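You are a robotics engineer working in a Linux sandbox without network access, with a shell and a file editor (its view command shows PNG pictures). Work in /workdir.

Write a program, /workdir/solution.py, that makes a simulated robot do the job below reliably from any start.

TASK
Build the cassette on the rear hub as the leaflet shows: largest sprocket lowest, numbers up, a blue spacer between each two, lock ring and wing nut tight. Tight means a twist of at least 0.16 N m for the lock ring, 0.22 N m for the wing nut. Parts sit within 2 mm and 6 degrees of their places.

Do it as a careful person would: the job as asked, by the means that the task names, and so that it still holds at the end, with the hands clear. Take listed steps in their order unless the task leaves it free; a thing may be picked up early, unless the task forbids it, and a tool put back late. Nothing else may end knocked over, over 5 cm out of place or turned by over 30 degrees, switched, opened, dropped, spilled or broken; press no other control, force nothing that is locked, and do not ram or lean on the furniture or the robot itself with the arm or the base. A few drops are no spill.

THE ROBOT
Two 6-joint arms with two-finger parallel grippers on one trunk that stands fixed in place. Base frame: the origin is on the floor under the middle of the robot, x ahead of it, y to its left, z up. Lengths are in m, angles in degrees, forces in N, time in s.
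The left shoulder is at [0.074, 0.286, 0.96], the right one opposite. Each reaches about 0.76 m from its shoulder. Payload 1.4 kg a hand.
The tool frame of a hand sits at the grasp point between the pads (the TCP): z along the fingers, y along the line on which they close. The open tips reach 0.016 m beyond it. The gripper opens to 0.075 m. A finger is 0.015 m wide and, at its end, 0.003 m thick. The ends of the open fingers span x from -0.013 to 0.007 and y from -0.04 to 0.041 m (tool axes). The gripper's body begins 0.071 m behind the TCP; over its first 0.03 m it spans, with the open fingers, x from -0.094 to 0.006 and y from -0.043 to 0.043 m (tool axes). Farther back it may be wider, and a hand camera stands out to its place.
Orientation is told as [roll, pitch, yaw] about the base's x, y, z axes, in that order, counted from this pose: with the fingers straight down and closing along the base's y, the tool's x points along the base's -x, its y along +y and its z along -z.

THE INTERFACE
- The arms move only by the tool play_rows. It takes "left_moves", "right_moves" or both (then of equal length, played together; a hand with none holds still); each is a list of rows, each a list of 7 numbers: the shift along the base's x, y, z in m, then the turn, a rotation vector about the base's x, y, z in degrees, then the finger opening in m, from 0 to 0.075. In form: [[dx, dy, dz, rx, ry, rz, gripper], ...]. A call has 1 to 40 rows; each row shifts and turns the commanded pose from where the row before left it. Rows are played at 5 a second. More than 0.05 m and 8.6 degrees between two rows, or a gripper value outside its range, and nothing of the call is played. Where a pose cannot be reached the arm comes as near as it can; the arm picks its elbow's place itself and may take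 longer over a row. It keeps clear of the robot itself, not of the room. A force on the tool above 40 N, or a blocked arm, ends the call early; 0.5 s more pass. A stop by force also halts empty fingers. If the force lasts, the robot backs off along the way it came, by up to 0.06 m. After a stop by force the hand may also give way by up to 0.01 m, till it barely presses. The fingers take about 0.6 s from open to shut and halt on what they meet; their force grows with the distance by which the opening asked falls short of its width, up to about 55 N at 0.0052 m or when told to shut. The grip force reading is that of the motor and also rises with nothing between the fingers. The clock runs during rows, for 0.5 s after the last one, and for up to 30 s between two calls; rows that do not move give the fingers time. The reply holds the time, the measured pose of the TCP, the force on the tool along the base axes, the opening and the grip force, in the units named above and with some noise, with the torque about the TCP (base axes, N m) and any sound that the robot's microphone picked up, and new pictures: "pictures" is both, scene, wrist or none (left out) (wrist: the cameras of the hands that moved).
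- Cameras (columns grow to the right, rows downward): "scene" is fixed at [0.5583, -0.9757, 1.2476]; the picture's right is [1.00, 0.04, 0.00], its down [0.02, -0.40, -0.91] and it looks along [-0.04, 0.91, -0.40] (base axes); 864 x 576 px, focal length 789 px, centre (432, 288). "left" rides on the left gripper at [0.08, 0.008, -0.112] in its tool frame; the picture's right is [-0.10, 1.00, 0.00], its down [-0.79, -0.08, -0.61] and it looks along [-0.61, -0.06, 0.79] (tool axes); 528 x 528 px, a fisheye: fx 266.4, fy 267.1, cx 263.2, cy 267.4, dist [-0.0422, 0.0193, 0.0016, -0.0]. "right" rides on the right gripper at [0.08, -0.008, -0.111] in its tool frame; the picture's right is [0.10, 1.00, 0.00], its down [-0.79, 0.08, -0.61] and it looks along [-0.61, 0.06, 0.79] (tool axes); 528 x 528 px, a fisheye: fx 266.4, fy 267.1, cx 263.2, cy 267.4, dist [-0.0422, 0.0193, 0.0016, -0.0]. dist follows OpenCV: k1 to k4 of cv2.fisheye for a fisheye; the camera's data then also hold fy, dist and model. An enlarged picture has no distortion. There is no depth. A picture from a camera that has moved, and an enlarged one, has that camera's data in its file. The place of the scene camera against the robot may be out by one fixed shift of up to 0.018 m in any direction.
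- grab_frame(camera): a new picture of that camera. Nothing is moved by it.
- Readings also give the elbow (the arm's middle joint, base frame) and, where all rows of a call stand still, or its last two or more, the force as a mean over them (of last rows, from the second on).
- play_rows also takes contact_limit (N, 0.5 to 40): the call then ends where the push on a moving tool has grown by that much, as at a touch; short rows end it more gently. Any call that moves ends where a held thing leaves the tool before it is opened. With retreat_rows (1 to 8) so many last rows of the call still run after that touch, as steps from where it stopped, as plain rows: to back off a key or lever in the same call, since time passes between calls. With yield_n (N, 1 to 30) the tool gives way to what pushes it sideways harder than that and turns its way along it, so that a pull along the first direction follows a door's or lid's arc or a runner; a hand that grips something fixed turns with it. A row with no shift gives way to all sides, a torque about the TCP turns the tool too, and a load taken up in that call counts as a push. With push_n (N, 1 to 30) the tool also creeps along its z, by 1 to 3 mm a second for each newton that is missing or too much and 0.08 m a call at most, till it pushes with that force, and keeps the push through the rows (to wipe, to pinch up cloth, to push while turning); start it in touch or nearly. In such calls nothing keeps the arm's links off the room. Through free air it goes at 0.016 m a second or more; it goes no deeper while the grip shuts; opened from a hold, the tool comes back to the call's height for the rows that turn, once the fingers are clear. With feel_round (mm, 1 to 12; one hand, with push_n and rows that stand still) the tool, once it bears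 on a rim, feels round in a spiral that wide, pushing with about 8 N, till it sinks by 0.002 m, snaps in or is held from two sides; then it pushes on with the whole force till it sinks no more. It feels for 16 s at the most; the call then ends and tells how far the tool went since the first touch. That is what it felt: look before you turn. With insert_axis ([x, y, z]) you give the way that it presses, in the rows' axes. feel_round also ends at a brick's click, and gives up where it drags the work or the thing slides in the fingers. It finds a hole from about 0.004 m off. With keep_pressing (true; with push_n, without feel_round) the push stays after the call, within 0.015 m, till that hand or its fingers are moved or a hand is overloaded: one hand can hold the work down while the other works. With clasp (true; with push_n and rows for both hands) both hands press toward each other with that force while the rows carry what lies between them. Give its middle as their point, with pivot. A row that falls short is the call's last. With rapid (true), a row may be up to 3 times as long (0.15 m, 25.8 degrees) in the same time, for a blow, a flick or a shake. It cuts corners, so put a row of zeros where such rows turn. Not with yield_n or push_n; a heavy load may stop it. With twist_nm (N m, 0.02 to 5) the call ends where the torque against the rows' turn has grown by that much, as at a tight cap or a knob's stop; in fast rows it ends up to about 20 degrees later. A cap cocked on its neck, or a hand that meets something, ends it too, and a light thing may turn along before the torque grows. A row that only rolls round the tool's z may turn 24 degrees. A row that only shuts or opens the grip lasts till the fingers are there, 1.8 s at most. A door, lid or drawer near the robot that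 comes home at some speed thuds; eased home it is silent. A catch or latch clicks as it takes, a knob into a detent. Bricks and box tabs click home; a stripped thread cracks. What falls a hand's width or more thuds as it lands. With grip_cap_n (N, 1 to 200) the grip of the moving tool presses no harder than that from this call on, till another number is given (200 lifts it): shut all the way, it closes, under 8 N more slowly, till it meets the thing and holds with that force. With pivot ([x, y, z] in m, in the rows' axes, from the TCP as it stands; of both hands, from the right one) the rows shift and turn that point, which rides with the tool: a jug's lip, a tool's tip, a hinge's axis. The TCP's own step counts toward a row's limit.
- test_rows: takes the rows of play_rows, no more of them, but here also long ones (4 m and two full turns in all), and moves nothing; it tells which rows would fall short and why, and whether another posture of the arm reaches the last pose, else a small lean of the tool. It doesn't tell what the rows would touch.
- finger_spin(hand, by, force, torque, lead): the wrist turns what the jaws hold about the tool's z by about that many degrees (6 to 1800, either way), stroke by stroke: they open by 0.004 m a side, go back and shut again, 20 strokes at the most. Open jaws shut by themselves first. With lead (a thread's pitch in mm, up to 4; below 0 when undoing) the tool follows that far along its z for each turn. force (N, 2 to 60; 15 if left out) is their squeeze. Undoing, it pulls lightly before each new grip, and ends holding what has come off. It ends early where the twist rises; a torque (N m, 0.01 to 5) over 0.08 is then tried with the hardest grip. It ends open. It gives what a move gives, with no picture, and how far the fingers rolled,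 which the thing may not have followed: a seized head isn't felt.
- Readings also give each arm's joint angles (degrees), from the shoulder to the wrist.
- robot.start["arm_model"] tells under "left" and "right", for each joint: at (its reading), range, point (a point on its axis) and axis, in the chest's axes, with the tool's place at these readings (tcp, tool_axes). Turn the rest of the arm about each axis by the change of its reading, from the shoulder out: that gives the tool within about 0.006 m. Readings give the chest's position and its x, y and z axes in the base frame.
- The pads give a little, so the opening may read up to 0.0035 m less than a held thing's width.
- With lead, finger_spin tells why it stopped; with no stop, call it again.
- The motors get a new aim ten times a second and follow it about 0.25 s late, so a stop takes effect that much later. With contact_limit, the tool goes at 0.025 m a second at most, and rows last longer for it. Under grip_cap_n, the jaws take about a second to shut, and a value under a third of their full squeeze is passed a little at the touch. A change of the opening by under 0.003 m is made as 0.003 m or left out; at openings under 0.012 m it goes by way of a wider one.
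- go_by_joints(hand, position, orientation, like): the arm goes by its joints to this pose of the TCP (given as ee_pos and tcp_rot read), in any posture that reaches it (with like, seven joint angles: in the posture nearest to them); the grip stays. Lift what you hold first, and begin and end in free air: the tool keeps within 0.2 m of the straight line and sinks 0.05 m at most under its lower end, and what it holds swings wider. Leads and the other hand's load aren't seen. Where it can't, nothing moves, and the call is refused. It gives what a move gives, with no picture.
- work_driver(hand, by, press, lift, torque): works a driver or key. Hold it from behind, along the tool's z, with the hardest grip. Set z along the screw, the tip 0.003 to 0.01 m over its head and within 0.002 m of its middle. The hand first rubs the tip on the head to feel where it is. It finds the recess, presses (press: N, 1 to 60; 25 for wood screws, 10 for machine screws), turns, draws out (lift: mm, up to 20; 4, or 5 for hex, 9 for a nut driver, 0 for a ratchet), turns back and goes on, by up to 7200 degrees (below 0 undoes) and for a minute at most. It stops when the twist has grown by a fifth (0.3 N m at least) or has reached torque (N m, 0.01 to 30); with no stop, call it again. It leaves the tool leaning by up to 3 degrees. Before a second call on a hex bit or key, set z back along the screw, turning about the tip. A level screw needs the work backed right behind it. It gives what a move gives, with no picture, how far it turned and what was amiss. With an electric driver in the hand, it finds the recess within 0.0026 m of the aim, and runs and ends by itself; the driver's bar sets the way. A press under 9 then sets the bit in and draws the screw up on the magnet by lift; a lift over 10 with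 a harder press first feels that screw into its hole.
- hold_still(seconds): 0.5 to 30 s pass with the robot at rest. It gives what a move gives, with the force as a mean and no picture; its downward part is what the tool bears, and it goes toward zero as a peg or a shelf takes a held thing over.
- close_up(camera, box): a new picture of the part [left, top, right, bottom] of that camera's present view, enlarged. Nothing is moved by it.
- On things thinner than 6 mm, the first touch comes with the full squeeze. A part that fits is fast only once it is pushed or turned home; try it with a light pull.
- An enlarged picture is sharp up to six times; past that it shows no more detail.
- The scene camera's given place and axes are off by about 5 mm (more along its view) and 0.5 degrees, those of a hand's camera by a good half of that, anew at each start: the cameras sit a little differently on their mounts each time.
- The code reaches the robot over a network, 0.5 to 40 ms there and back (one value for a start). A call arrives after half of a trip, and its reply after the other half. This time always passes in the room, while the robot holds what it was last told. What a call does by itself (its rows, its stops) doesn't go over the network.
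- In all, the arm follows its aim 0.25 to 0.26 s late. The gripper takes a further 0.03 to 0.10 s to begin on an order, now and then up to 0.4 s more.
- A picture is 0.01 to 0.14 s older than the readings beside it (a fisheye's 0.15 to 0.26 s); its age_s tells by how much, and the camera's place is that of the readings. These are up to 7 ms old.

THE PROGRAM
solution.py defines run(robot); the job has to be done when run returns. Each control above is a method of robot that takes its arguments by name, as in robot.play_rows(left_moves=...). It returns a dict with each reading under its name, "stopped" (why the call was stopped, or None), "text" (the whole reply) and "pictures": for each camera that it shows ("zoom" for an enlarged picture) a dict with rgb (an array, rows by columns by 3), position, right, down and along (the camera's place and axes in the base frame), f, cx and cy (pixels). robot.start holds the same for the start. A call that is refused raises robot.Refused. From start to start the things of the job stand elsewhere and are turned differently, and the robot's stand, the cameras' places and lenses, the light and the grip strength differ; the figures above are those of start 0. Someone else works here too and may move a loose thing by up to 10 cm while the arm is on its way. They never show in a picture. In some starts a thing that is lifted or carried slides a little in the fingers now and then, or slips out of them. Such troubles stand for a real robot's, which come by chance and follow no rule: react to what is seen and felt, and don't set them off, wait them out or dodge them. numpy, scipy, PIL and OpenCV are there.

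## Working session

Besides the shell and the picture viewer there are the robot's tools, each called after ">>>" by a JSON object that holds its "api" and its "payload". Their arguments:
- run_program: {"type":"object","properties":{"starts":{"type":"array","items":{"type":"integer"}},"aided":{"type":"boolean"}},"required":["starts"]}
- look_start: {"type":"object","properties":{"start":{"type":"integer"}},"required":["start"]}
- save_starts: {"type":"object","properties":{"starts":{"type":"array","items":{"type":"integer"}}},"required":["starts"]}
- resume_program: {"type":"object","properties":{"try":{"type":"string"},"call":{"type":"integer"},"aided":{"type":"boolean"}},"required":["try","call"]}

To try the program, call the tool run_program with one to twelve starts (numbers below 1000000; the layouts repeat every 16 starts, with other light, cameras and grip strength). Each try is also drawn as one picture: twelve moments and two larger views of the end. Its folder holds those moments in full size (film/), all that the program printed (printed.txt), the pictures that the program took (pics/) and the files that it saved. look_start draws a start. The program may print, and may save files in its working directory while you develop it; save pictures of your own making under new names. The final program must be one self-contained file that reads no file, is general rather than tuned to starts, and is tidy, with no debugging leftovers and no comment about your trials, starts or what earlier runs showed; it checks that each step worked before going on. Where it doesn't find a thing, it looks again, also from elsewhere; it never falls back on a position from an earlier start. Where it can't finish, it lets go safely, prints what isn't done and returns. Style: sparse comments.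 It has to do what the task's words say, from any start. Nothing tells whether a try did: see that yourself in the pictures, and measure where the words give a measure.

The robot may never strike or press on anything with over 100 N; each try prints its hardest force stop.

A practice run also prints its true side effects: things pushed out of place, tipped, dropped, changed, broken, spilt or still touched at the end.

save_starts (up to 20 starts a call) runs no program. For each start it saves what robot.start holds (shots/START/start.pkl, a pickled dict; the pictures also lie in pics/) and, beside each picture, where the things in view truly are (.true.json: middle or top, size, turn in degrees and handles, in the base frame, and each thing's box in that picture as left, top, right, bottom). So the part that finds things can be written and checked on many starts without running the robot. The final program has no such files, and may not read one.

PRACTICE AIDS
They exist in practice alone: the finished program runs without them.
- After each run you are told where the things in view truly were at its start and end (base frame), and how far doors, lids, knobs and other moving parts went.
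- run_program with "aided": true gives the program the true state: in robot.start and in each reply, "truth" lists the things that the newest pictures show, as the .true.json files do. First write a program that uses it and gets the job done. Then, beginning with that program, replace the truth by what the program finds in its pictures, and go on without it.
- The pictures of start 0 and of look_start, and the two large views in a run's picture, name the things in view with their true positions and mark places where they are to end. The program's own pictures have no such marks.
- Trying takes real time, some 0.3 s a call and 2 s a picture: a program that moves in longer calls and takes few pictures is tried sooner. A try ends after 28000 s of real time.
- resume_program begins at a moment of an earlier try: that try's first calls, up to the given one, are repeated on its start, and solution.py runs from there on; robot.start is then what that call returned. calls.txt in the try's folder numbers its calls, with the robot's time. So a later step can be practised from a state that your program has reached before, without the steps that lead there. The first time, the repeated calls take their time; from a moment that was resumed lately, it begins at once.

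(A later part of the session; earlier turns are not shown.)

```bash
cd /workdir && cat runs/016_start0/log.txt | cut -c14-; tail -n 3 runs/016_start5/log.txt; python3 show.py runs/016_start0 | cut -c1-70
```

```text
 Traceback (most recent call last):
ion.py", line 1040, in run
rvey()
~~~~^^
ion.py", line 972, in survey
led("cannot find the " + ", ".join(lost))
iled: cannot find the spacer

     spoke guard [644.12 344.02 761.43] yaw -0.0 tilt [ 0.01 -0.27]
     32-tooth sprocket [646.61 183.58 764.18] yaw -88.6 tilt [-0.37 -0.02]
     spacer [ 396.46 -172.4   769.86] yaw 0.0 tilt [0.7  1.49]
     28-tooth sprocket [482.48 344.01 765.58] yaw -88.8 tilt [0.04 0.05]
     spacer [ 440.29 -119.35  777.35] yaw 0.0 tilt [ 0.36 -1.83]
     24-tooth sprocket [481.35 179.37 765.08] yaw 31.4 tilt [-0.32  0.3 ]
     spacer [ 452.47 -191.2   771.69] yaw -0.1 tilt [0.78 1.27]
     21-tooth sprocket [ 612.88 -140.06  767.84] yaw 28.2 tilt [-0.06 -1.02]
     spacer [ 529.52 -209.17  767.39] yaw -0.1 tilt [0.74 2.86]
     18-tooth sprocket [ 612.34 -367.81  765.92] yaw 28.8 tilt [-0.45 -0.49]
     spacer [ 445.7  -344.15  770.08] yaw 0.3 tilt [-1.3  -0.41]
     16-tooth sprocket [ 617.48 -256.71  765.45] yaw -91.2 tilt [-0.44 -0.41]
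     spacer [ 532.94 -285.47  757.75] yaw 0.3 tilt [0.3  1.95]
     14-tooth sprocket [ 507.93 -126.7   765.88] yaw -91.9 tilt [-0.16 -0.83]
     spacer None
     12-tooth sprocket [ 514.87 -372.79  764.79] yaw 28.8 tilt [-0.44 -0.32]
     lock ring [ 380.44 -262.01  767.78] yaw -5.9 tilt [-1.27 -0.07]
     sleeve [ 307.25 -266.1   746.27] yaw 92.1 tilt [-2.92 90.1 ]
     washer [ 386.38 -105.33  758.01] yaw 0.0 tilt [-1.16  1.57]
     wing nut [ 373.19 -416.47  773.87] yaw -164.4 tilt [-86.37 -32.18]
     hub [533.57  -2.86 891.55] yaw -91.8 tilt [-0.31 -0.23] [array([2.9 , 0.18, 1.71]), array([ 2.47,  0.93, -0.09])]
 cpu 27.738434499
[p48 44.2s]     wing nut [ 300.73 -238.59  763.92] yaw -169.9 tilt [-90.23 -23.86]
[p48 44.2s]     hub [447.14 149.41 887.06] yaw -89.4 tilt [-0.24 -0.23] [array([-1.67, -1.08,  1.41]), array([ 2.75, -2.18, -0.8 ])]
[p48 44.2s] cpu 16.907241995
0 p6 find<scan r8 0.35 [439.6  333.97 760.52] yaw -1.2 tilt [86.58 -1.
1 p7 find<scan r8 0.25 [436.57 317.99 757.22] yaw 75.4 tilt [20.45 78.
2 p12 find<scan r68 0.82 [663.39 347.77 769.14] yaw 0.0 tilt [ 0.43 -2
3 p13 find<find r59 0.97 [501.49 347.74 767.46] yaw 1.2 tilt [ 0.46 -2
4 p18 find<find r27 0.21 [445.82 179.92 772.76] yaw -13.3 tilt [-0.52 
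5 p23 find<find r51 0.93 [480.14 176.6  765.85] yaw 1.5 tilt [-0.63  0
6 p24 find<find r67 0.85 [645.33 181.2  764.12] yaw 1.5 tilt [-0.75  0
7 p25 find<scan r8 0.23 [470.96 248.76 754.16] yaw 0.0 tilt [91.11  0.
8 p26 find<scan r8 0.20 [542.92 238.37 751.25] yaw 166.6 tilt [-83.36 
9 p27 find<scan r8 0.34 [415.49 266.85 754.36] yaw 91.8 tilt [-2.78 87
10 p33 find<scan r11 0.76 [388.99 -99.04 758.33] yaw 0.0 tilt [-0.39  
11 p34 find<scan r20 0.77 [ 398.97 -166.27  769.34] yaw -0.0 tilt [1.4
12 p35 find<scan r20 0.85 [ 442.8  -113.35  777.72] yaw -0.0 tilt [ 1.
13 p40 find<scan r20 0.81 [ 466.15 -189.94  772.87] yaw -0.0 tilt [ 0.
14 p41 find<scan r20 0.69 [ 543.32 -207.76  770.81] yaw -0.0 tilt [0.8
15 p42 find<find r31 0.88 [ 520.78 -125.54  770.37] yaw 11.1 tilt [-0.
16 p43 find<find r45 0.88 [ 626.56 -138.46  773.75] yaw -6.0 tilt [-0.
17 p48 find<scan r20 0.78 [ 445.63 -346.35  770.18] yaw -0.0 tilt [-1.
18 p49 find<scan r20 0.88 [ 380.75 -263.91  767.58] yaw -6.1 tilt [-1.
19 p50 find<scan r24 0.78 [ 372.79 -418.31  774.22] yaw -164.6 tilt [-
20 p51 find<scan r8 0.90 [ 307.55 -267.73  746.09] yaw 91.6 tilt [-2.5
21 p56 find<find r27 0.91 [ 517.23 -376.07  767.49] yaw -1.2 tilt [-0.
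22 p57 find<find r35 0.89 [ 619.8  -260.49  767.12] yaw -1.2 tilt [-0.
23 p58 find<find r39 0.92 [ 614.9  -371.26  768.19] yaw 8.8 tilt [-0.9
24 p60 find_hub<survey r82 0.99 [536.94  -4.07 898.03] yaw -90.5 tilt 
25 p59 find_hub<survey r82 0.76 [537.05  -4.15 893.54] yaw -90.5 tilt 
26 p93 find<scan r20 0.60 [ 531.23 -285.36  757.49] yaw 0.0 tilt [0.36
```

```bash
cd /workdir && ls && wc -l src/*.py && cat src/a_kin.py && cat mk.sh devhead.py
```

```text
cal0.py
cal1.py
dev.py
devhead.py
exp
geo0.py
kin.py
lib0.py
mk.sh
mont.py
pics
runs
shots
show.py
solution.py
src
start0
t1.py
t10.py
t2.py
t3.py
t4.py
t5.py
t6.py
t7.py
t8.py
t9.py
vis0.py
  146 src/a_kin.py
  326 src/b_vision.py
  173 src/c_parts.py
  145 src/d_arm.py
   67 src/e_room.py
  135 src/f_bench.py
  992 total
"""Builds the cassette on the rear hub. Lengths are in metres, angles in degrees."""
import itertools

import cv2
import numpy as np
from scipy.spatial import ConvexHull
from scipy.spatial.distance import cdist

MM = 0.001
X, Y, Z = np.eye(3)
HANDS = ("left", "right")
OTHER = {"left": "right", "right": "left"}
SIDE = {"left": 1.0, "right": -1.0}


class Failed(Exception):
    """A step did not work."""


# ---------------------------------------------------------------- geometry

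def norm(v):
    return float(np.linalg.norm(v))


def unit(v):
    return v / (np.linalg.norm(v, axis=-1, keepdims=True) + 1e-12)


def sin(a):
    return np.sin(np.radians(a))


def cos(a):
    return np.cos(np.radians(a))


def atan(y, x):
    return np.degrees(np.arctan2(y, x))


def wrap(a, period=360.0):
    return (a + period / 2) % period - period / 2


def heading(a):
    return np.stack([cos(a), sin(a), 0.0 * np.asarray(a)], -1)


def azimuth(v):
    return atan(v[1], v[0])


def rot(v):
    return cv2.Rodrigues(np.radians(np.asarray(v, float)))[0]


def rotvec(m):
    v = np.array([m[2, 1] - m[1, 2], m[0, 2] - m[2, 0], m[1, 0] - m[0, 1]]) / 2
    angle = atan(norm(v), (np.trace(m) - 1) / 2)
    return unit(v) * angle if angle < 170 else np.degrees(cv2.Rodrigues(m)[0].ravel())


def swing(a, b):
    """The shortest turn that brings direction a to direction b."""
    c = np.cross(a, b)
    return rot(unit(c) * atan(norm(c), a @ b))


class Pose:
    def __init__(self, p=(0.0, 0.0, 0.0), R=None):
        self.p = np.array(p, float)
        self.R = np.eye(3) if R is None else np.array(R, float)

    def __matmul__(self, other):
        if isinstance(other, Pose):
            return Pose(self.p + self.R @ other.p, self.R @ other.R)
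        return np.asarray(other) @ self.R.T + self.p

    @property
    def inv(self):
        return Pose(-self.R.T @ self.p, self.R.T)

    @property
    def yaw(self):
        return azimuth(swing(self.R[:, 2], Z) @ self.R[:, 0])

    @property
    def tilt(self):
        return atan(norm(self.R[:2, 2]), self.R[2, 2])

    def shifted(self, d):
        return Pose(self.p + d, self.R)

    def turned(self, v, about=None):
        m = rot(v)
        about = self.p if about is None else about
        return Pose(about + m @ (self.p - about), m @ self.R)


def flat(p, yaw=0.0):
    return Pose(p, rot(Z * yaw))


DOWN = np.diag([-1.0, 1.0, -1.0])


def attitude(bearing, lean, roll=0.0):
    """Tool axes: fingers leaning forward from straight down, toward a bearing."""
    return rot(Z * bearing) @ rot(-Y * lean) @ DOWN @ rot(Z * roll)


# ---------------------------------------------------------------- the arm's joints

UPPER, FORE, FORE_RISE, LINK, SHOULDER_OUT = 0.264, 0.2523, 13.76, 0.074, 0.02
WRIST = np.array([-0.044, 0.0, -0.1663])
LOW = np.array([-140.0, -88, 14, -88, -80, -118])
HIGH = np.array([140.0, 118, 175, 88, 80, 118])


def forward(base, q):
    """TCP pose, and the shoulder, elbow and two wrist points."""
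    out, fore, pitch = heading(q[0]), FORE_RISE + 90 - q[1] - q[2], q[1] + q[2] + q[3] - 90
    shoulder = base + SHOULDER_OUT * out
    elbow = shoulder + UPPER * (sin(q[1]) * out + cos(q[1]) * Z)
    bend = elbow + FORE * (cos(fore) * out + sin(fore) * Z)
    wrist = bend + LINK * (cos(pitch) * out - sin(pitch) * Z)
    R = attitude(q[0], 90 - pitch) @ rot(-X * q[4]) @ rot(Z * q[5])
    return Pose(wrist - R @ WRIST, R), np.array([shoulder, elbow, bend, wrist])


def inverse(base, pose):
    """Joint angles for a TCP pose, and how many degrees they have to spare."""
    w = pose @ WRIST - base
    bearing = azimuth(w)
    out, along = heading(bearing), pose.R[:, 2]
    pitch = atan(-along[2], along @ out)
    r = norm(w[:2]) - SHOULDER_OUT - LINK * cos(pitch)
    h = w[2] + LINK * sin(pitch)
    c = (r * r + h * h - UPPER ** 2 - FORE ** 2) / (2 * UPPER * FORE)
    knee = np.degrees(np.arccos(np.clip(c, -1, 1)))
    lift = atan(r, h) - atan(FORE * sin(knee), UPPER + FORE * cos(knee))
    m = attitude(bearing, 90 - pitch).T @ pose.R
    q = np.array([bearing, lift, knee + FORE_RISE, pitch - lift - knee - FORE_RISE + 90,
                  atan(m[1, 2], m[2, 2]), atan(-m[0, 1], m[0, 0])])
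    return q, min((q - LOW).min(), (HIGH - q).min(), (knee - 20) / 2 - 200 * max(0, c - 1))
#!/bin/sh
# mk.sh exp.py : build an experiment solution
cd /workdir; cat src/[a-x]_*.py devhead.py "$1" > solution.py; python3 -c "import ast;ast.parse(open('solution.py').read())"


# ---- dev helpers
import pickle, io, sys, base64, zlib, time, traceback
np.set_printoptions(precision=2, suppress=True, linewidth=200)
_log = open('log.txt', 'w'); _pics = {}; _keepalive = []
class Counting:
    def __init__(self, robot): self.__dict__.update(r=robot, n=0, k=0, clock=0, start=robot.start, Refused=robot.Refused, last=None)
    def __getattr__(self, name):
        f = getattr(self.r, name)
        def call(**k):
            self.n += 1; r = f(**k); self.clock = r.get('clock', self.clock); self.last = r
            for p in (r.get('pictures') or {}).values(): self.k += 1; _pics[id(p['rgb'])] = (self.k, p['rgb'])
            for old in list(_pics)[:-30]: del _pics[old]
            if r.get('stopped'): log('   STOPPED', name, r['stopped'])
            if 'ound' in r.get('text', '') and 'sound' in r.get('text', '').lower(): log('   SOUND', [l for l in r['text'].split('\n') if 'sound' in l.lower()])
            return r
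        return call
ROBOT = None
def log(*a): print('[p%d %.1fs]' % (ROBOT.k, ROBOT.clock) if ROBOT else '', *a, file=_log, flush=True)
def brief(p): return '%s yaw %.1f tilt %s' % (p.p * 1000, p.yaw, rotvec(swing(Z, p.R[:, 2]))[:2])
class Pk(pickle.Pickler):
    def persistent_id(self, o):
        if isinstance(o, type) and globals().get(o.__name__) is o: return ('cls', o.__name__)
        if isinstance(o, Counting): return ('robot', 0)
        if isinstance(o, np.ndarray) and o.ndim == 3 and o.dtype == np.uint8: return ('pic', _pics.get(id(o), (0,))[0])
_recf = open('rec.pkl', 'wb'); _rec = Pk(_recf)
def record(tag, **k):
    d = dict(tag=tag, n=ROBOT.n, **k); _rec.dump(d); _recf.flush()
_locate = locate
def locate(views, shape, guess, *a, **k):
    f = _locate(views, shape, guess, *a, **k)
    fr = sys._getframe(1); record('locate', where=fr.f_code.co_name + '<' + fr.f_back.f_code.co_name, views=[slim(v) for v in views], shape=shape, guess=guess, a=a, k=k, pose=f.pose, score=f.score)
    return f
def slim(v):
    d = dict(v.__dict__); d['rgb'] = _pics.get(id(v.rgb), (0,))[0]; d.pop('smooth'); return d
def dev_start(robot):
    global ROBOT
    ROBOT = Counting(robot); return ROBOT
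def true_pose(robot, name):
    t = [t for t in robot.start['truth'] if name in t['name']][0]
    return flat([*t['centre'][:2], t['foot_top_z'][0]], t['yaw'])
def state(b):
    for p in b.parts: log('   ', p.name, brief(p.pose) if p.pose is not None else None)
    log('    hub', brief(b.hub) if b.hub is not None else None, [a.offset[3:] for a in b.arms.values()])
```

```bash
cd /workdir && cat src/b_vision.py
```

```text
# ---------------------------------------------------------------- pictures

class View:
    """A picture and the pose of its camera."""

    def __init__(self, picture, pose):
        self.rgb, self.pose = picture["rgb"], pose
        self.smooth = cv2.GaussianBlur(self.rgb.astype(np.float32), (0, 0), 0.8)
        self.focal = np.array([picture["f"], picture.get("fy", picture["f"])])
        self.centre = np.array([picture["cx"], picture["cy"]])
        self.dist = picture["dist"] if picture.get("model") == "fisheye" else None

    def project(self, points):
        d = self.pose.inv @ points
        if self.dist is None:
            scale = 1 / np.maximum(d[..., 2], MM)
        else:
            r = np.hypot(d[..., 0], d[..., 1]) + 1e-12
            t = np.arctan2(r, d[..., 2])
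            scale = t * np.polyval([*self.dist[::-1], 1], t * t) / r
        return d[..., :2] * scale[..., None] * self.focal + self.centre

    def shows(self, px, margin=2):
        size = np.array(self.rgb.shape[1::-1])
        return ((px > margin) & (px < size - 1 - margin)).all(-1)

    def pixel_size(self, point):
        across = self.pose.R[:, 0] if self.dist is None else unit(np.cross(point - self.pose.p, self.pose.R[:, 1]))
        return MM / norm(self.project(point + MM * across) - self.project(point))

    def grain(self, shrink):
        """Edge direction as a doubled angle, of length near 1 where there is a clear edge."""
        image = cv2.resize(np.sqrt(self.rgb.astype(np.float32)) * 16, None, fx=shrink, fy=shrink,
                           interpolation=cv2.INTER_AREA)
        gx, gy = (cv2.Sobel(image, -1, k, 1 - k) / 8 for k in (1, 0))
        field = np.dstack([(gx * gx - gy * gy).sum(2), (2 * gx * gy).sum(2)])
        return cv2.GaussianBlur(field / ((gx * gx + gy * gy).sum(2, keepdims=True) + 60), (0, 0), 0.8)


def overhead(view, centre, half, pixel=0.7 * MM):
    """The view as a camera in the same place would give it, looking straight down."""
    offsets = np.arange(-half, half, pixel)
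    px = view.project(centre + offsets[None, :, None] * X - offsets[:, None, None] * Y)
    foot = (view.pose.p - centre) / pixel
    return View({"rgb": sample(view.rgb, px), "f": foot[2], "cx": half / pixel + foot[0], "cy": half / pixel - foot[1]},
                Pose(view.pose.p, np.diag([1.0, -1.0, -1.0])))


def camera_pose(picture):
    axes = np.array([picture["right"], picture["down"], picture["along"]], float).T
    u, _, vt = np.linalg.svd(axes)
    return Pose(picture["position"], u @ vt)


def sample(image, px):
    px = px.astype(np.float32)
    return cv2.remap(image, px[..., 0], px[..., 1], cv2.INTER_LINEAR, borderMode=cv2.BORDER_REPLICATE)


# ---------------------------------------------------------------- shapes

ANGLES = np.arange(0, 360, 0.25)


class Outline:
    """A closed curve, given by its radius (mm) at each of ANGLES."""

    def __init__(self, radius, step=1.0):
        self.radius = (radius + 0 * ANGLES) * MM
        curve = heading(ANGLES) * self.radius[:, None]
        curve = np.vstack([curve, curve[:1]])
        run = np.r_[0, np.linalg.norm(np.diff(curve, axis=0), axis=1).cumsum()]
        at = np.linspace(0, run[-1], int(run[-1] / (step * MM)), endpoint=False)
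        before, self.points, after = (
            np.stack([np.interp(at + d, run, c, period=run[-1]) for c in curve.T], -1)
            for d in (-0.4 * MM, 0, 0.4 * MM))
        self.out = unit(np.cross(after - before, Z))
        smooth = np.linalg.norm(after - before, axis=1) > 0.75 * MM
        self.points, self.out = self.points[smooth], self.out[smooth]

    def beyond(self, points):
        """How far the points lie outside, radially."""
        k = np.rint(atan(points[..., 1], points[..., 0]) * 4).astype(int) % len(ANGLES)
        return np.hypot(points[..., 0], points[..., 1]) - self.radius[k]


class Prism:
    """A body round the z axis between two heights (mm), perhaps with a bore and holes."""

    def __init__(self, low, high, rim, bore=None, holes=(), step=1.0, levels=(0, 1)):
        self.low, self.high, self.levels = low * MM, high * MM, levels
        self.rim = Outline(rim, step)
        self.bore = None if bore is None else Outline(bore, min(step, 0.7))
        self.radius = self.rim.radius.max()
        self.holes = [(np.array(at) * MM, Outline(r, step)) for at, r in holes]

    def hides(self, points, eye):
        ray = eye - points
        rise = np.where(abs(ray[:, 2]) < 1e-9, 1e-9, ray[:, 2])
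        t = np.sort([(self.low + 0.1 * MM - points[:, 2]) / rise, (self.high - 0.1 * MM - points[:, 2]) / rise], 0)
        run = (ray[:, :2] ** 2).sum(1) + 1e-12
        middle, half = -(points[:, :2] * ray[:, :2]).sum(1) / run, self.radius / np.sqrt(run)
        first = np.maximum.reduce([t[0], middle - half, 0 * run])
        last = np.minimum.reduce([t[1], middle + half, 1 + 0 * run])
        way = points + np.linspace(first, last, 13)[..., None] * ray
        solid = self.rim.beyond(way) < -0.1 * MM
        if self.bore is not None:
            solid &= self.bore.beyond(way) > 0.1 * MM
        return solid.any(0) & (first < last)

    def edges(self, eye):
        """Edge points, their directions, and the way out of the body where it ends there."""
        curves = [(self.rim.points, self.rim.out)] + [(at + h.points, -h.out) for at, h in self.holes]
        if self.bore is not None:
            curves.append((self.bore.points, -self.bore.out))
        points, out = (np.vstack(c) for c in zip(*curves))
        along, facing = np.cross(Z, out), ((eye - points) * out).sum(1) > 0
        found = [np.zeros((0, 9))]
        for level in self.levels:
            z, up = (self.low, self.high)[level], 2 * level - 1
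            face = (eye[2] - z) * up > 0
            keep = facing | face
            way = np.where((facing != face)[:, None], unit(out + up * Z), 0)
            found.append(np.hstack([points + z * Z, along, way])[keep])
        if self.high - self.low > 4 * MM:
            rim = heading(ANGLES) * self.rim.radius[:, None]
            side = wrap(atan(eye[1] - rim[:, 1], eye[0] - rim[:, 0]) - azimuth(eye))
            heights = np.arange(self.low + MM, self.high - 0.9 * MM, 0.7 * MM)[:, None]
            for k in (side.argmin(), side.argmax()):
                found.append(np.r_[rim[k], Z, unit(rim[k])] + heights * np.r_[Z, np.zeros(6)])
        return np.vstack(found)


class Block:
    """A convex body with these corners (mm); only its outline is looked for."""

    def __init__(self, corners, step=0.5):
        hull = ConvexHull(np.array(list(corners)) * MM)
        self.planes, rows, faces = hull.equations, [], []
        for face, neighbours in enumerate(hull.neighbors):
            for k, other in enumerate(neighbours):
                a, b = hull.points[np.delete(hull.simplices[face], k)]
                pair = self.planes[[face, other], :3]
                if other > face and pair[0] @ pair[1] < 0.9999:
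                    for t in np.arange(0.4 * MM, norm(b - a) - 0.3 * MM, step * MM):
                        rows.append(np.r_[a + t * unit(b - a), unit(b - a), unit(pair.sum(0))])
                        faces.append((face, other))
        self.rows, self.faces = np.array(rows), np.array(faces)
        self.radius = np.hypot(*hull.points[:, :2].T).max()
        self.points = np.vstack([hull.points, self.rows[::round(12 / step), :3]])

    def hides(self, points, eye):
        here = points @ self.planes[:, :3].T + self.planes[:, 3] + 0.1 * MM
        rate = (eye - points) @ self.planes[:, :3].T + 1e-12
        t = -here / rate
        return np.where(rate < 0, t, 0).max(1).clip(0) < np.where(rate > 0, t, 1).min(1).clip(None, 1)

    def edges(self, eye):
        front = (self.planes @ np.r_[eye, 1] > 0)[self.faces]
        return self.rows[front[:, 0] != front[:, 1]]


class Placed:
    """A body at a pose within a shape."""

    def __init__(self, body, pose):
        self.body, self.pose, self.back, self.radius = body, pose, pose.inv, body.radius

    def hides(self, points, eye):
        return self.body.hides(self.back @ points, self.back @ eye)

    def edges(self, eye):
        e = self.body.edges(self.back @ eye)
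        return np.hstack([self.pose @ e[:, :3], e[:, 3:6] @ self.pose.R.T, e[:, 6:] @ self.pose.R.T])


class Shape:
    """Bodies that belong together; the hidden ones only block the view."""

    def __init__(self, bodies, hidden=()):
        self.bodies, self.solids = bodies, [*bodies, *hidden]
        self.radius = max(body.radius for body in bodies)

    def hides(self, points, eye):
        hidden = np.zeros(len(points), bool)
        for body in self.solids:
            hidden[~hidden] = body.hides(points[~hidden], eye)
        return hidden

    def edges(self, view, pose, others=()):
        """What the view should show: points in the shape's frame, pixels, normals, which are outline."""
        eye = pose.inv @ view.pose.p
        e = np.vstack([body.edges(eye) for body in self.bodies])
        e = e[view.shows(view.project(pose @ e[:, :3]))]
        e = e[~self.hides(e[:, :3], eye)]
        for shape, at in others:
            e = e[~shape.hides(at.inv @ pose @ e[:, :3], at.inv @ view.pose.p)]
        px = view.project(pose @ e[:, :3])
        along, out = (view.project(pose @ (e[:, :3] + 0.1 * MM * e[:, k:k + 3])) - px for k in (3, 6))
        normal = unit(along[:, ::-1] * [1, -1])
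        side = (normal * out).sum(1)
        return e[:, :3], px, normal * np.where(side < 0, -1, 1)[:, None], abs(side) > 1e-9


# ---------------------------------------------------------------- fitting shapes to pictures

def correlate(field, px, normal):
    """How well the edges match the field, for each shift."""
    low = np.floor(px.min(0)).astype(int)
    at = np.rint(px - low).astype(int)
    template = np.zeros((*(at.max(0) + 1)[::-1], 2), np.float32)
    doubled = np.stack([normal[:, 0] ** 2 - normal[:, 1] ** 2, 2 * normal[:, 0] * normal[:, 1]], -1)
    np.add.at(template, (at[:, 1], at[:, 0]), doubled / len(px))
    return cv2.matchTemplate(field, template, cv2.TM_CCORR)


def summits(score, count, apart):
    """The highest points of a map, as (value, pixel)."""
    score = score.copy()
    for _ in range(count):
        _, best, _, at = cv2.minMaxLoc(score)
        cv2.circle(score, at, int(apart), -1, -1)
        yield best, np.array(at)


def search(view, shape, guesses, radius, others=(), count=1):
    """Slides each guess across the view; gives (match, pose) where they match best, the best first."""
    size = view.pixel_size(guesses[0].p)
    shrink = min(1.0, size / (0.45 * MM))
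    reach, field = int(radius / size * shrink) + 2, view.grain(shrink)
    field = np.pad(field, ((reach + 2, reach + 2),) * 2 + ((0, 0),))
    found = []
    for guess in guesses:
        _, px, normal, _ = shape.edges(view, guess, others)
        if len(px) < 20:
            continue
        px = (px + 0.5) * shrink - 0.5
        low, high = np.floor(px.min(0)).astype(int) + 2, np.rint(px.max(0)).astype(int) + 2 * reach + 3
        score = correlate(field[low[1]:high[1], low[0]:high[0]], px, normal)
        across = view.pose.R.T[:2] * MM
        gain = view.project(guess.p + across) - view.project(guess.p)
        for best, at in summits(score, count, shape.radius / size * shrink):
            found.append((best, guess.shifted(np.linalg.solve(gain.T, (at - reach) / shrink) @ across)))
    return sorted(found, key=lambda f: -f[0])


def edge_peaks(image, px, normal, span):
    """Along each normal: the offsets of the edges met, and their strength."""
    steps = np.arange(-span - 1, span + 1.1, 0.5)
    line = px[:, None] + steps[:, None] * normal[:, None]
    along = normal[:, None, ::-1] * [1, -1]
    across = sample(image, line + 0.5 * normal[:, None]) - sample(image, line - 0.5 * normal[:, None])
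    slant = sample(image, line + 0.5 * along) - sample(image, line - 0.5 * along)
    s = np.linalg.norm(across, axis=2)
    before, here, after = s[:, :-2], s[:, 1:-1], s[:, 2:]
    peak = (here > before) & (here >= after) & (np.linalg.norm(slant, axis=2)[:, 1:-1] < 0.5 * here)
    offset = steps[1:-1] + 0.25 * (before - after) / np.minimum(before + after - 2 * here, -1e-6)
    return np.where(peak, offset, 0), np.where(peak, here ** 2 / (here ** 2 + 40), 0)


def agreement(view, shape, pose, others=()):
    """How well the shape's edges meet those in the view, as it stands."""
    _, px, normal, _ = shape.edges(view, pose, others)
    if not len(px):
        return 0.0
    offset, strength = edge_peaks(view.smooth, px, normal, 3)
    return (strength / (1 + (offset / 1.2) ** 2)).max(1).mean()


class Fit:
    """The pose at which a shape's edges meet those in the views.

    loose: how far the guess may be out, in m along and in degrees about its own axes.
    score: the share of the edges that were found. doubt: the covariance of the position.
    """

    def __init__(self, views, shape, guess, loose, others=(), spans=(8, 5, 3, 2, 2), start=None):
        self.pose, self.score, self.doubt = start or guess, 0.0, np.eye(3)
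        self.guess, self.prior, self.swell = guess, np.diag(1 / np.r_[loose, 0.5] ** 2), 0.0
        for span in spans:
            edges = [shape.edges(view, self.pose, others) for view in views]
            if min(len(e[0]) for e in edges) < 12:
                self.score = 0.0
                return
            peaks = [edge_peaks(view.smooth, e[1], e[2], span) for view, e in zip(views, edges)]
            offset, strength = (np.vstack(p) for p in zip(*peaks))
            outline = np.hstack([e[3] for e in edges])
            for width in (0.6 * span, 0.45 * span, 0.35 * span):
                self.step(views, edges, offset, strength, outline, width)

    def step(self, views, edges, offset, strength, outline, width):
        def shown(pose):
            return np.hstack([((v.project(pose @ p) - px) * n).sum(1) for v, (p, px, n, _) in zip(views, edges)])

        def moved(x):
            return self.pose @ Pose(x[:3], rot(x[3:6]))

        now, nudge = shown(self.pose), np.r_[[0.01 * MM] * 3, [0.02] * 3]
        slope = np.stack([(shown(moved(d)) - now) / d.sum() for d in np.diag(nudge)] + [outline], -1)
        miss = offset - (now + self.swell * outline)[:, None]
        weight = strength / (1 + (miss / width) ** 2) ** 2
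        rows, best = np.arange(len(now)), weight.argmax(1)
        miss, weight = miss[rows, best], weight[rows, best] * np.where(outline, 1.0, 0.4)
        close = (abs(miss) < 1.0) * np.minimum(1, 3 * strength[rows, best])
        self.score = float(np.average(close, weights=np.where(outline, 1.0, 0.4)))
        off = self.guess.inv @ self.pose
        weighted = slope.T * weight / (2 * width ** 2)
        info = weighted @ slope + self.prior
        x = np.linalg.solve(info, weighted @ miss - self.prior @ np.r_[off.p, rotvec(off.R), self.swell])
        self.doubt = self.pose.R @ np.linalg.inv(info)[:3, :3] @ self.pose.R.T
        self.pose, self.swell = moved(x), self.swell + x[6]


def locate(views, shape, guesses, radius, slack=(1, 1, 1), others=(), tries=3):
    """The best fit within a radius of any of the guesses, turned from it by about the slack."""
    ray = guesses[0].p - views[0].pose.p
    pace = max(np.clip(1.2 * MM * norm(ray) / shape.radius, 3 * MM, 10 * MM), len(guesses) * radius / 60)
    depths = np.arange(-int(radius / pace), int(radius / pace) + 1) * pace
    starts = search(views[0], shape, [g.shifted(unit(ray) * d) for d in depths for g in guesses], radius, others)
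    fits = []
    for _, start in starts[:tries] or [(0, guesses[0])]:
        guess = min(guesses, key=lambda g: norm(g.R - start.R))
        fits.append(Fit(views, shape, guess, [radius] * 3 + list(slack), others, start=start))
    return max(fits, key=lambda fit: fit.score)
```

```bash
cd /workdir && cat src/c_parts.py
```

```text
# ---------------------------------------------------------------- the parts

TOOTH = (0, 0.08, 0.16, 0.24, 0.32, 0.425, 0.5), (-4.0, -3.87, -3.45, -2.62, -1.05, 1.9, 2.05)
SPLINE = 40.0


def notched(count, width, radius, notch):
    """Radii of a circle with evenly spread notches, the first on the x axis."""
    return np.where(abs(radius * sin(wrap(ANGLES, 360 / count))) < width / 2, notch, radius)


def oblong(length, width):
    return 0.5 / np.maximum(abs(cos(ANGLES)) / length, abs(sin(ANGLES)) / width)


class Part:
    """Its frame lies in the middle of its underside.

    seat: its height on the hub (mm), from the top of the freehub.
    period: the turn after which its outline repeats, 0 if it is round.
    stand: how far over the table it is laid out (mm).
    """

    likely = 0.36

    def __init__(self, name, bodies, seat, period=0.0, stand=21.0, colour=None):
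        self.name, self.shape, self.seat, self.period = name, Shape(bodies), seat * MM, period
        self.radius, self.height, self.stand, self.colour = bodies[0].radius, bodies[0].high, stand * MM, colour
        self.outline, self.pose = self.shape, None
        rim = heading(np.arange(0, 360, 30)) * self.radius
        self.hull = np.vstack([rim, rim + Z * self.height] + [b.points for b in bodies if isinstance(b, Block)])
        self.middle = Z * self.hull[:, 2].max() / 2
        self.face = heading(np.arange(0, 360, 15)) * (bodies[0].bore.radius.max() + 1.4 * MM) + Z * self.height

    def turned(self, pose, doubt=180.0, apart=1.4 * MM):
        """The pose in each turn that needs trying when its own is known to within so many degrees."""
        half = min(doubt, self.period / 2)
        count = int(np.radians(half) * self.shape.radius / apart + 0.5)
        return [pose @ flat(0 * Z, k * half / (count + 0.5)) for k in range(-count, count + 1)]

    def spots(self, view, point, count):
        """Where it may lie round a point of an overhead view: (match, guesses)."""
        guesses = self.turned(flat(point), apart=2.5 * MM)
        return [(match, self.turned(pose)) for match, pose in search(view, self.outline, guesses, 0.075, count=count)
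                if match > self.likely and self.has_colour(view, pose)]

    def has_colour(self, view, pose):
        if self.colour is None:
            return True
        rgb = sample(view.rgb, view.project(pose @ self.face)[None])[0].astype(float)
        return np.mean(self.colour(*rgb.T)) > 0.5

    def find(self, views, guesses, radius, tilt, others=()):
        """Its fit, when nothing sure is known of its turn."""
        return locate(views, self.outline, guesses, radius, (tilt, tilt, 8 if self.period else 0.01), others)


class Sprocket(Part):
    likely = 0.24

    def __init__(self, teeth, seat):
        pitch = 360 / teeth
        circle = 6.35 / sin(pitch / 2)
        rim = circle + np.interp(abs(wrap(ANGLES, pitch)) / pitch, *TOOTH)
        holes = [((circle - 13.25) * heading(a), 4.2) for a in range(10, 360, 40) if teeth > 20]
        super().__init__(f"{teeth}-tooth sprocket", [Prism(0, 2, rim, notched(9, 4.4, 17.6, 16.3), holes)], seat, pitch)
        self.teeth, self.outline = teeth, Shape([Prism(0, 2, rim)])

    def find(self, views, guesses, radius, tilt, others=()):
        """Fits the teeth, then tries each of them for the one at which the splines begin."""
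        pose = super().find(views, guesses, radius, tilt, others).pose
        turns = [pose @ flat(0 * Z, k * self.period) for k in range(self.teeth // np.gcd(self.teeth, 9))]
        pose = max(turns, key=lambda turn: agreement(views[0], self.shape, turn, others))
        return Fit(views, self.shape, pose, [2 * MM] * 3 + [tilt, tilt, 2], others, spans=(3, 2))


class Tall(Part):
    """A part that may have fallen over. tone: 1 if it is bluer than the wood, -1 if yellower."""

    def __init__(self, name, bodies, seat, period, stand, tone):
        super().__init__(name, bodies, seat, period, stand)
        self.tone = tone

    def postures(self, point):
        middle = Pose(-self.middle)
        tips = [(45, 0), (68, 0), (90, 0), (90, 17), (90, -17), (112, 0)] if self.period else [(90, 0)]
        return self.turned(flat(point) @ middle, apart=2.5 * MM) + [
            flat(point, yaw) @ Pose(R=rot(X * tip) @ rot(Z * roll)) @ middle
            for tip, roll in tips for yaw in range(0, 360 if self.period else 180, 15)]

    def spots(self, view, point, count):
        red, green, blue = (cv2.GaussianBlur(view.smooth, (0, 0), 1) + 8).transpose(2, 0, 1)
        tone = np.log(2 * blue / (red + green))
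        wood = tone[(red > green) & (tone < -0.25)]
        odd = (tone - np.median(np.r_[wood, 0])) * self.tone > 0.22
        odd = cv2.morphologyEx(odd.astype(np.uint8), cv2.MORPH_OPEN, np.ones((4, 4)))
        _, _, boxes, middles = cv2.connectedComponentsWithStats(cv2.dilate(odd, np.ones((5, 5))))
        size, found = view.pixel_size(point), []
        for box, middle in zip(boxes[1:], middles[1:]):
            off = (middle - view.project(point)) * [size, -size]
            fill = box[4] * size ** 2 / (self.shape.radius * 2 * self.hull[:, 2].max())
            if abs(off).max() < 0.075 and 0.25 < fill < 2 and box[2:4].max() * size < 2 * self.shape.radius + 0.025:
                found.append((0.2 - abs(off).max(), self.postures(point + np.r_[off, 0.01])))
        return found

    def find(self, views, guesses, radius, tilt, others=()):
        slack = (12, 12, 12 if self.period else 0.01)
        return locate(views, self.shape, guesses, radius, slack, others, tries=6)


def all_parts():
    parts = [Part("spoke guard", [Prism(0, 2, 68.5, 17.6)], -38)]
    for k, teeth in enumerate((32, 28, 24, 21, 18, 16, 14, 12)):
        if k:
            parts.append(Part("spacer", [Prism(0, 3, 20.5, 17.65, step=0.7)], 5 * k - 39, stand=23,
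                              colour=lambda r, g, b: b > 0.95 * r))
        parts.append(Sprocket(teeth, 5 * k - 36))
    ring = [Prism(0, 8.6, 19.5 + 0.45 * cos(30 * ANGLES), 10.0, step=0.7), Prism(-3.8, 0, 14.0, 10.0, levels=(0,))]
    wing = [(7.7, 2.3), (21, 9.3), (23.5, 19.5), (21.5, 22), (14.5, 22), (7.7, 11.5)]
    wings = [Block((s * r, y, z) for r, z in wing for y in (-2, 2)) for s in (1, -1)]
    return parts + [
        Part("lock ring", ring, 1, 12, stand=13, colour=lambda r, g, b: r - g > 2 * (g - b) + 15),
        Tall("sleeve", [Prism(0, 25.5, 8.25, 5.5, step=0.5)], -12, 0, stand=3, tone=-1),
        Part("washer", [Prism(0, 2, 10.75, 5.3, step=0.5)], 13.5, stand=22),
        Tall("wing nut", [Prism(0, 11.5, 9.0, 5.25, step=0.5), *wings], 15.5, 180, stand=9, tone=1)]


AXLE_TOP, HUB_HEIGHT = 0.028, 0.15
AXLE = [Prism(-8, 27, 4.9, levels=()), Prism(27, 28, 4.1, step=0.5, levels=(1,))]
FREEHUB = [Prism(-38, -1.4, notched(9, 5.7, 17.4, 16.0), step=0.7), Prism(-1.4, 0, 16.0, 13.9, levels=(1,))]
FLANGE = [Prism(-43.6, -38, 21.05),
          Prism(-46.8, -43.7, 29.1, holes=[(24.5 * heading(a), 1.2) for a in np.arange(16) * 22.5])]
BARREL = [Prism(-101, -46.8, 17.0, levels=()), Prism(-104, -101, 29.1), Prism(-135, -104, 19.0, levels=())]
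FOOT = Prism(-150, -135, oblong(130, 100), step=3, levels=(1,))
HUB = Shape([*AXLE, *FREEHUB, *FLANGE, FOOT], BARREL)


def green_feet(view, point):
    """Green oblongs in an overhead view that may be the hub's foot: (misfit, pose of the hub)."""
    red, green, blue = view.smooth.transpose(2, 0, 1)
    mask = ((green > 1.12 * red + 2) & (green > blue)).astype(np.uint8)
    size, found = view.pixel_size(point), []
    for outline in cv2.findContours(mask, cv2.RETR_EXTERNAL, cv2.CHAIN_APPROX_SIMPLE)[0]:
        middle, sides, angle = cv2.minAreaRect(outline)
        misfit = norm(np.sort(sides) * size - [0.10, 0.13])
        if misfit < 0.05:
            at = point + np.r_[(middle - view.project(point)) * [size, -size], -FOOT.high]
            found.append((misfit, flat(at, -angle)))
    return found


# ---------------------------------------------------------------- the hand, in tool axes

TIP = [(4.5, 0, 16), (-5, 0, 16), (4.5, 2.9, 16), (-5, 2.9, 16), (5, 0, -4), (-21.5, 0, -4), (5, 7.3, -4), (-21.5, 4, -4)]
ROOT = [(5, 0, -3), (-20, 0, -3), (5, 7.2, -3), (-20, 4, -3), (6, 0, -66), (-74, 0, -66), (6, 25, -66), (-74, 10, -66)]
TIPS, ROOTS = ({s: Block(np.array(corners) * [1, s, 1], 0.3) for s in (1, -1)} for corners in (TIP, ROOT))
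PALM = [Block(itertools.product((-94, 6), (-43, 43), (-101, -60)), 3),
        Block([(-44 + 32 * cos(a), 32 * sin(a), z) for a in range(0, 360, 45) for z in (-200, -101)], 3)]
CAMERA = [Block(itertools.product((76, 100), (-14, 14), (-136, -109)), 3),
          Block(itertools.product((-12, 76), (-5, 5), (-130, -120)), 3)]
CORNER = np.array([6.8, 0.0, 16.2]) * MM


def hand_shape(width):
    tips, roots = ([Placed(blocks[s], Pose(Y * s * width / 2)) for s in (1, -1)] for blocks in (TIPS, ROOTS))
    return Shape(tips, roots + PALM)


def hand_points(width):
    fingers = [blocks[s].points + Y * s * width / 2 for blocks in (TIPS, ROOTS) for s in (1, -1)]
    return np.vstack(fingers + [block.points for block in PALM + CAMERA])
```

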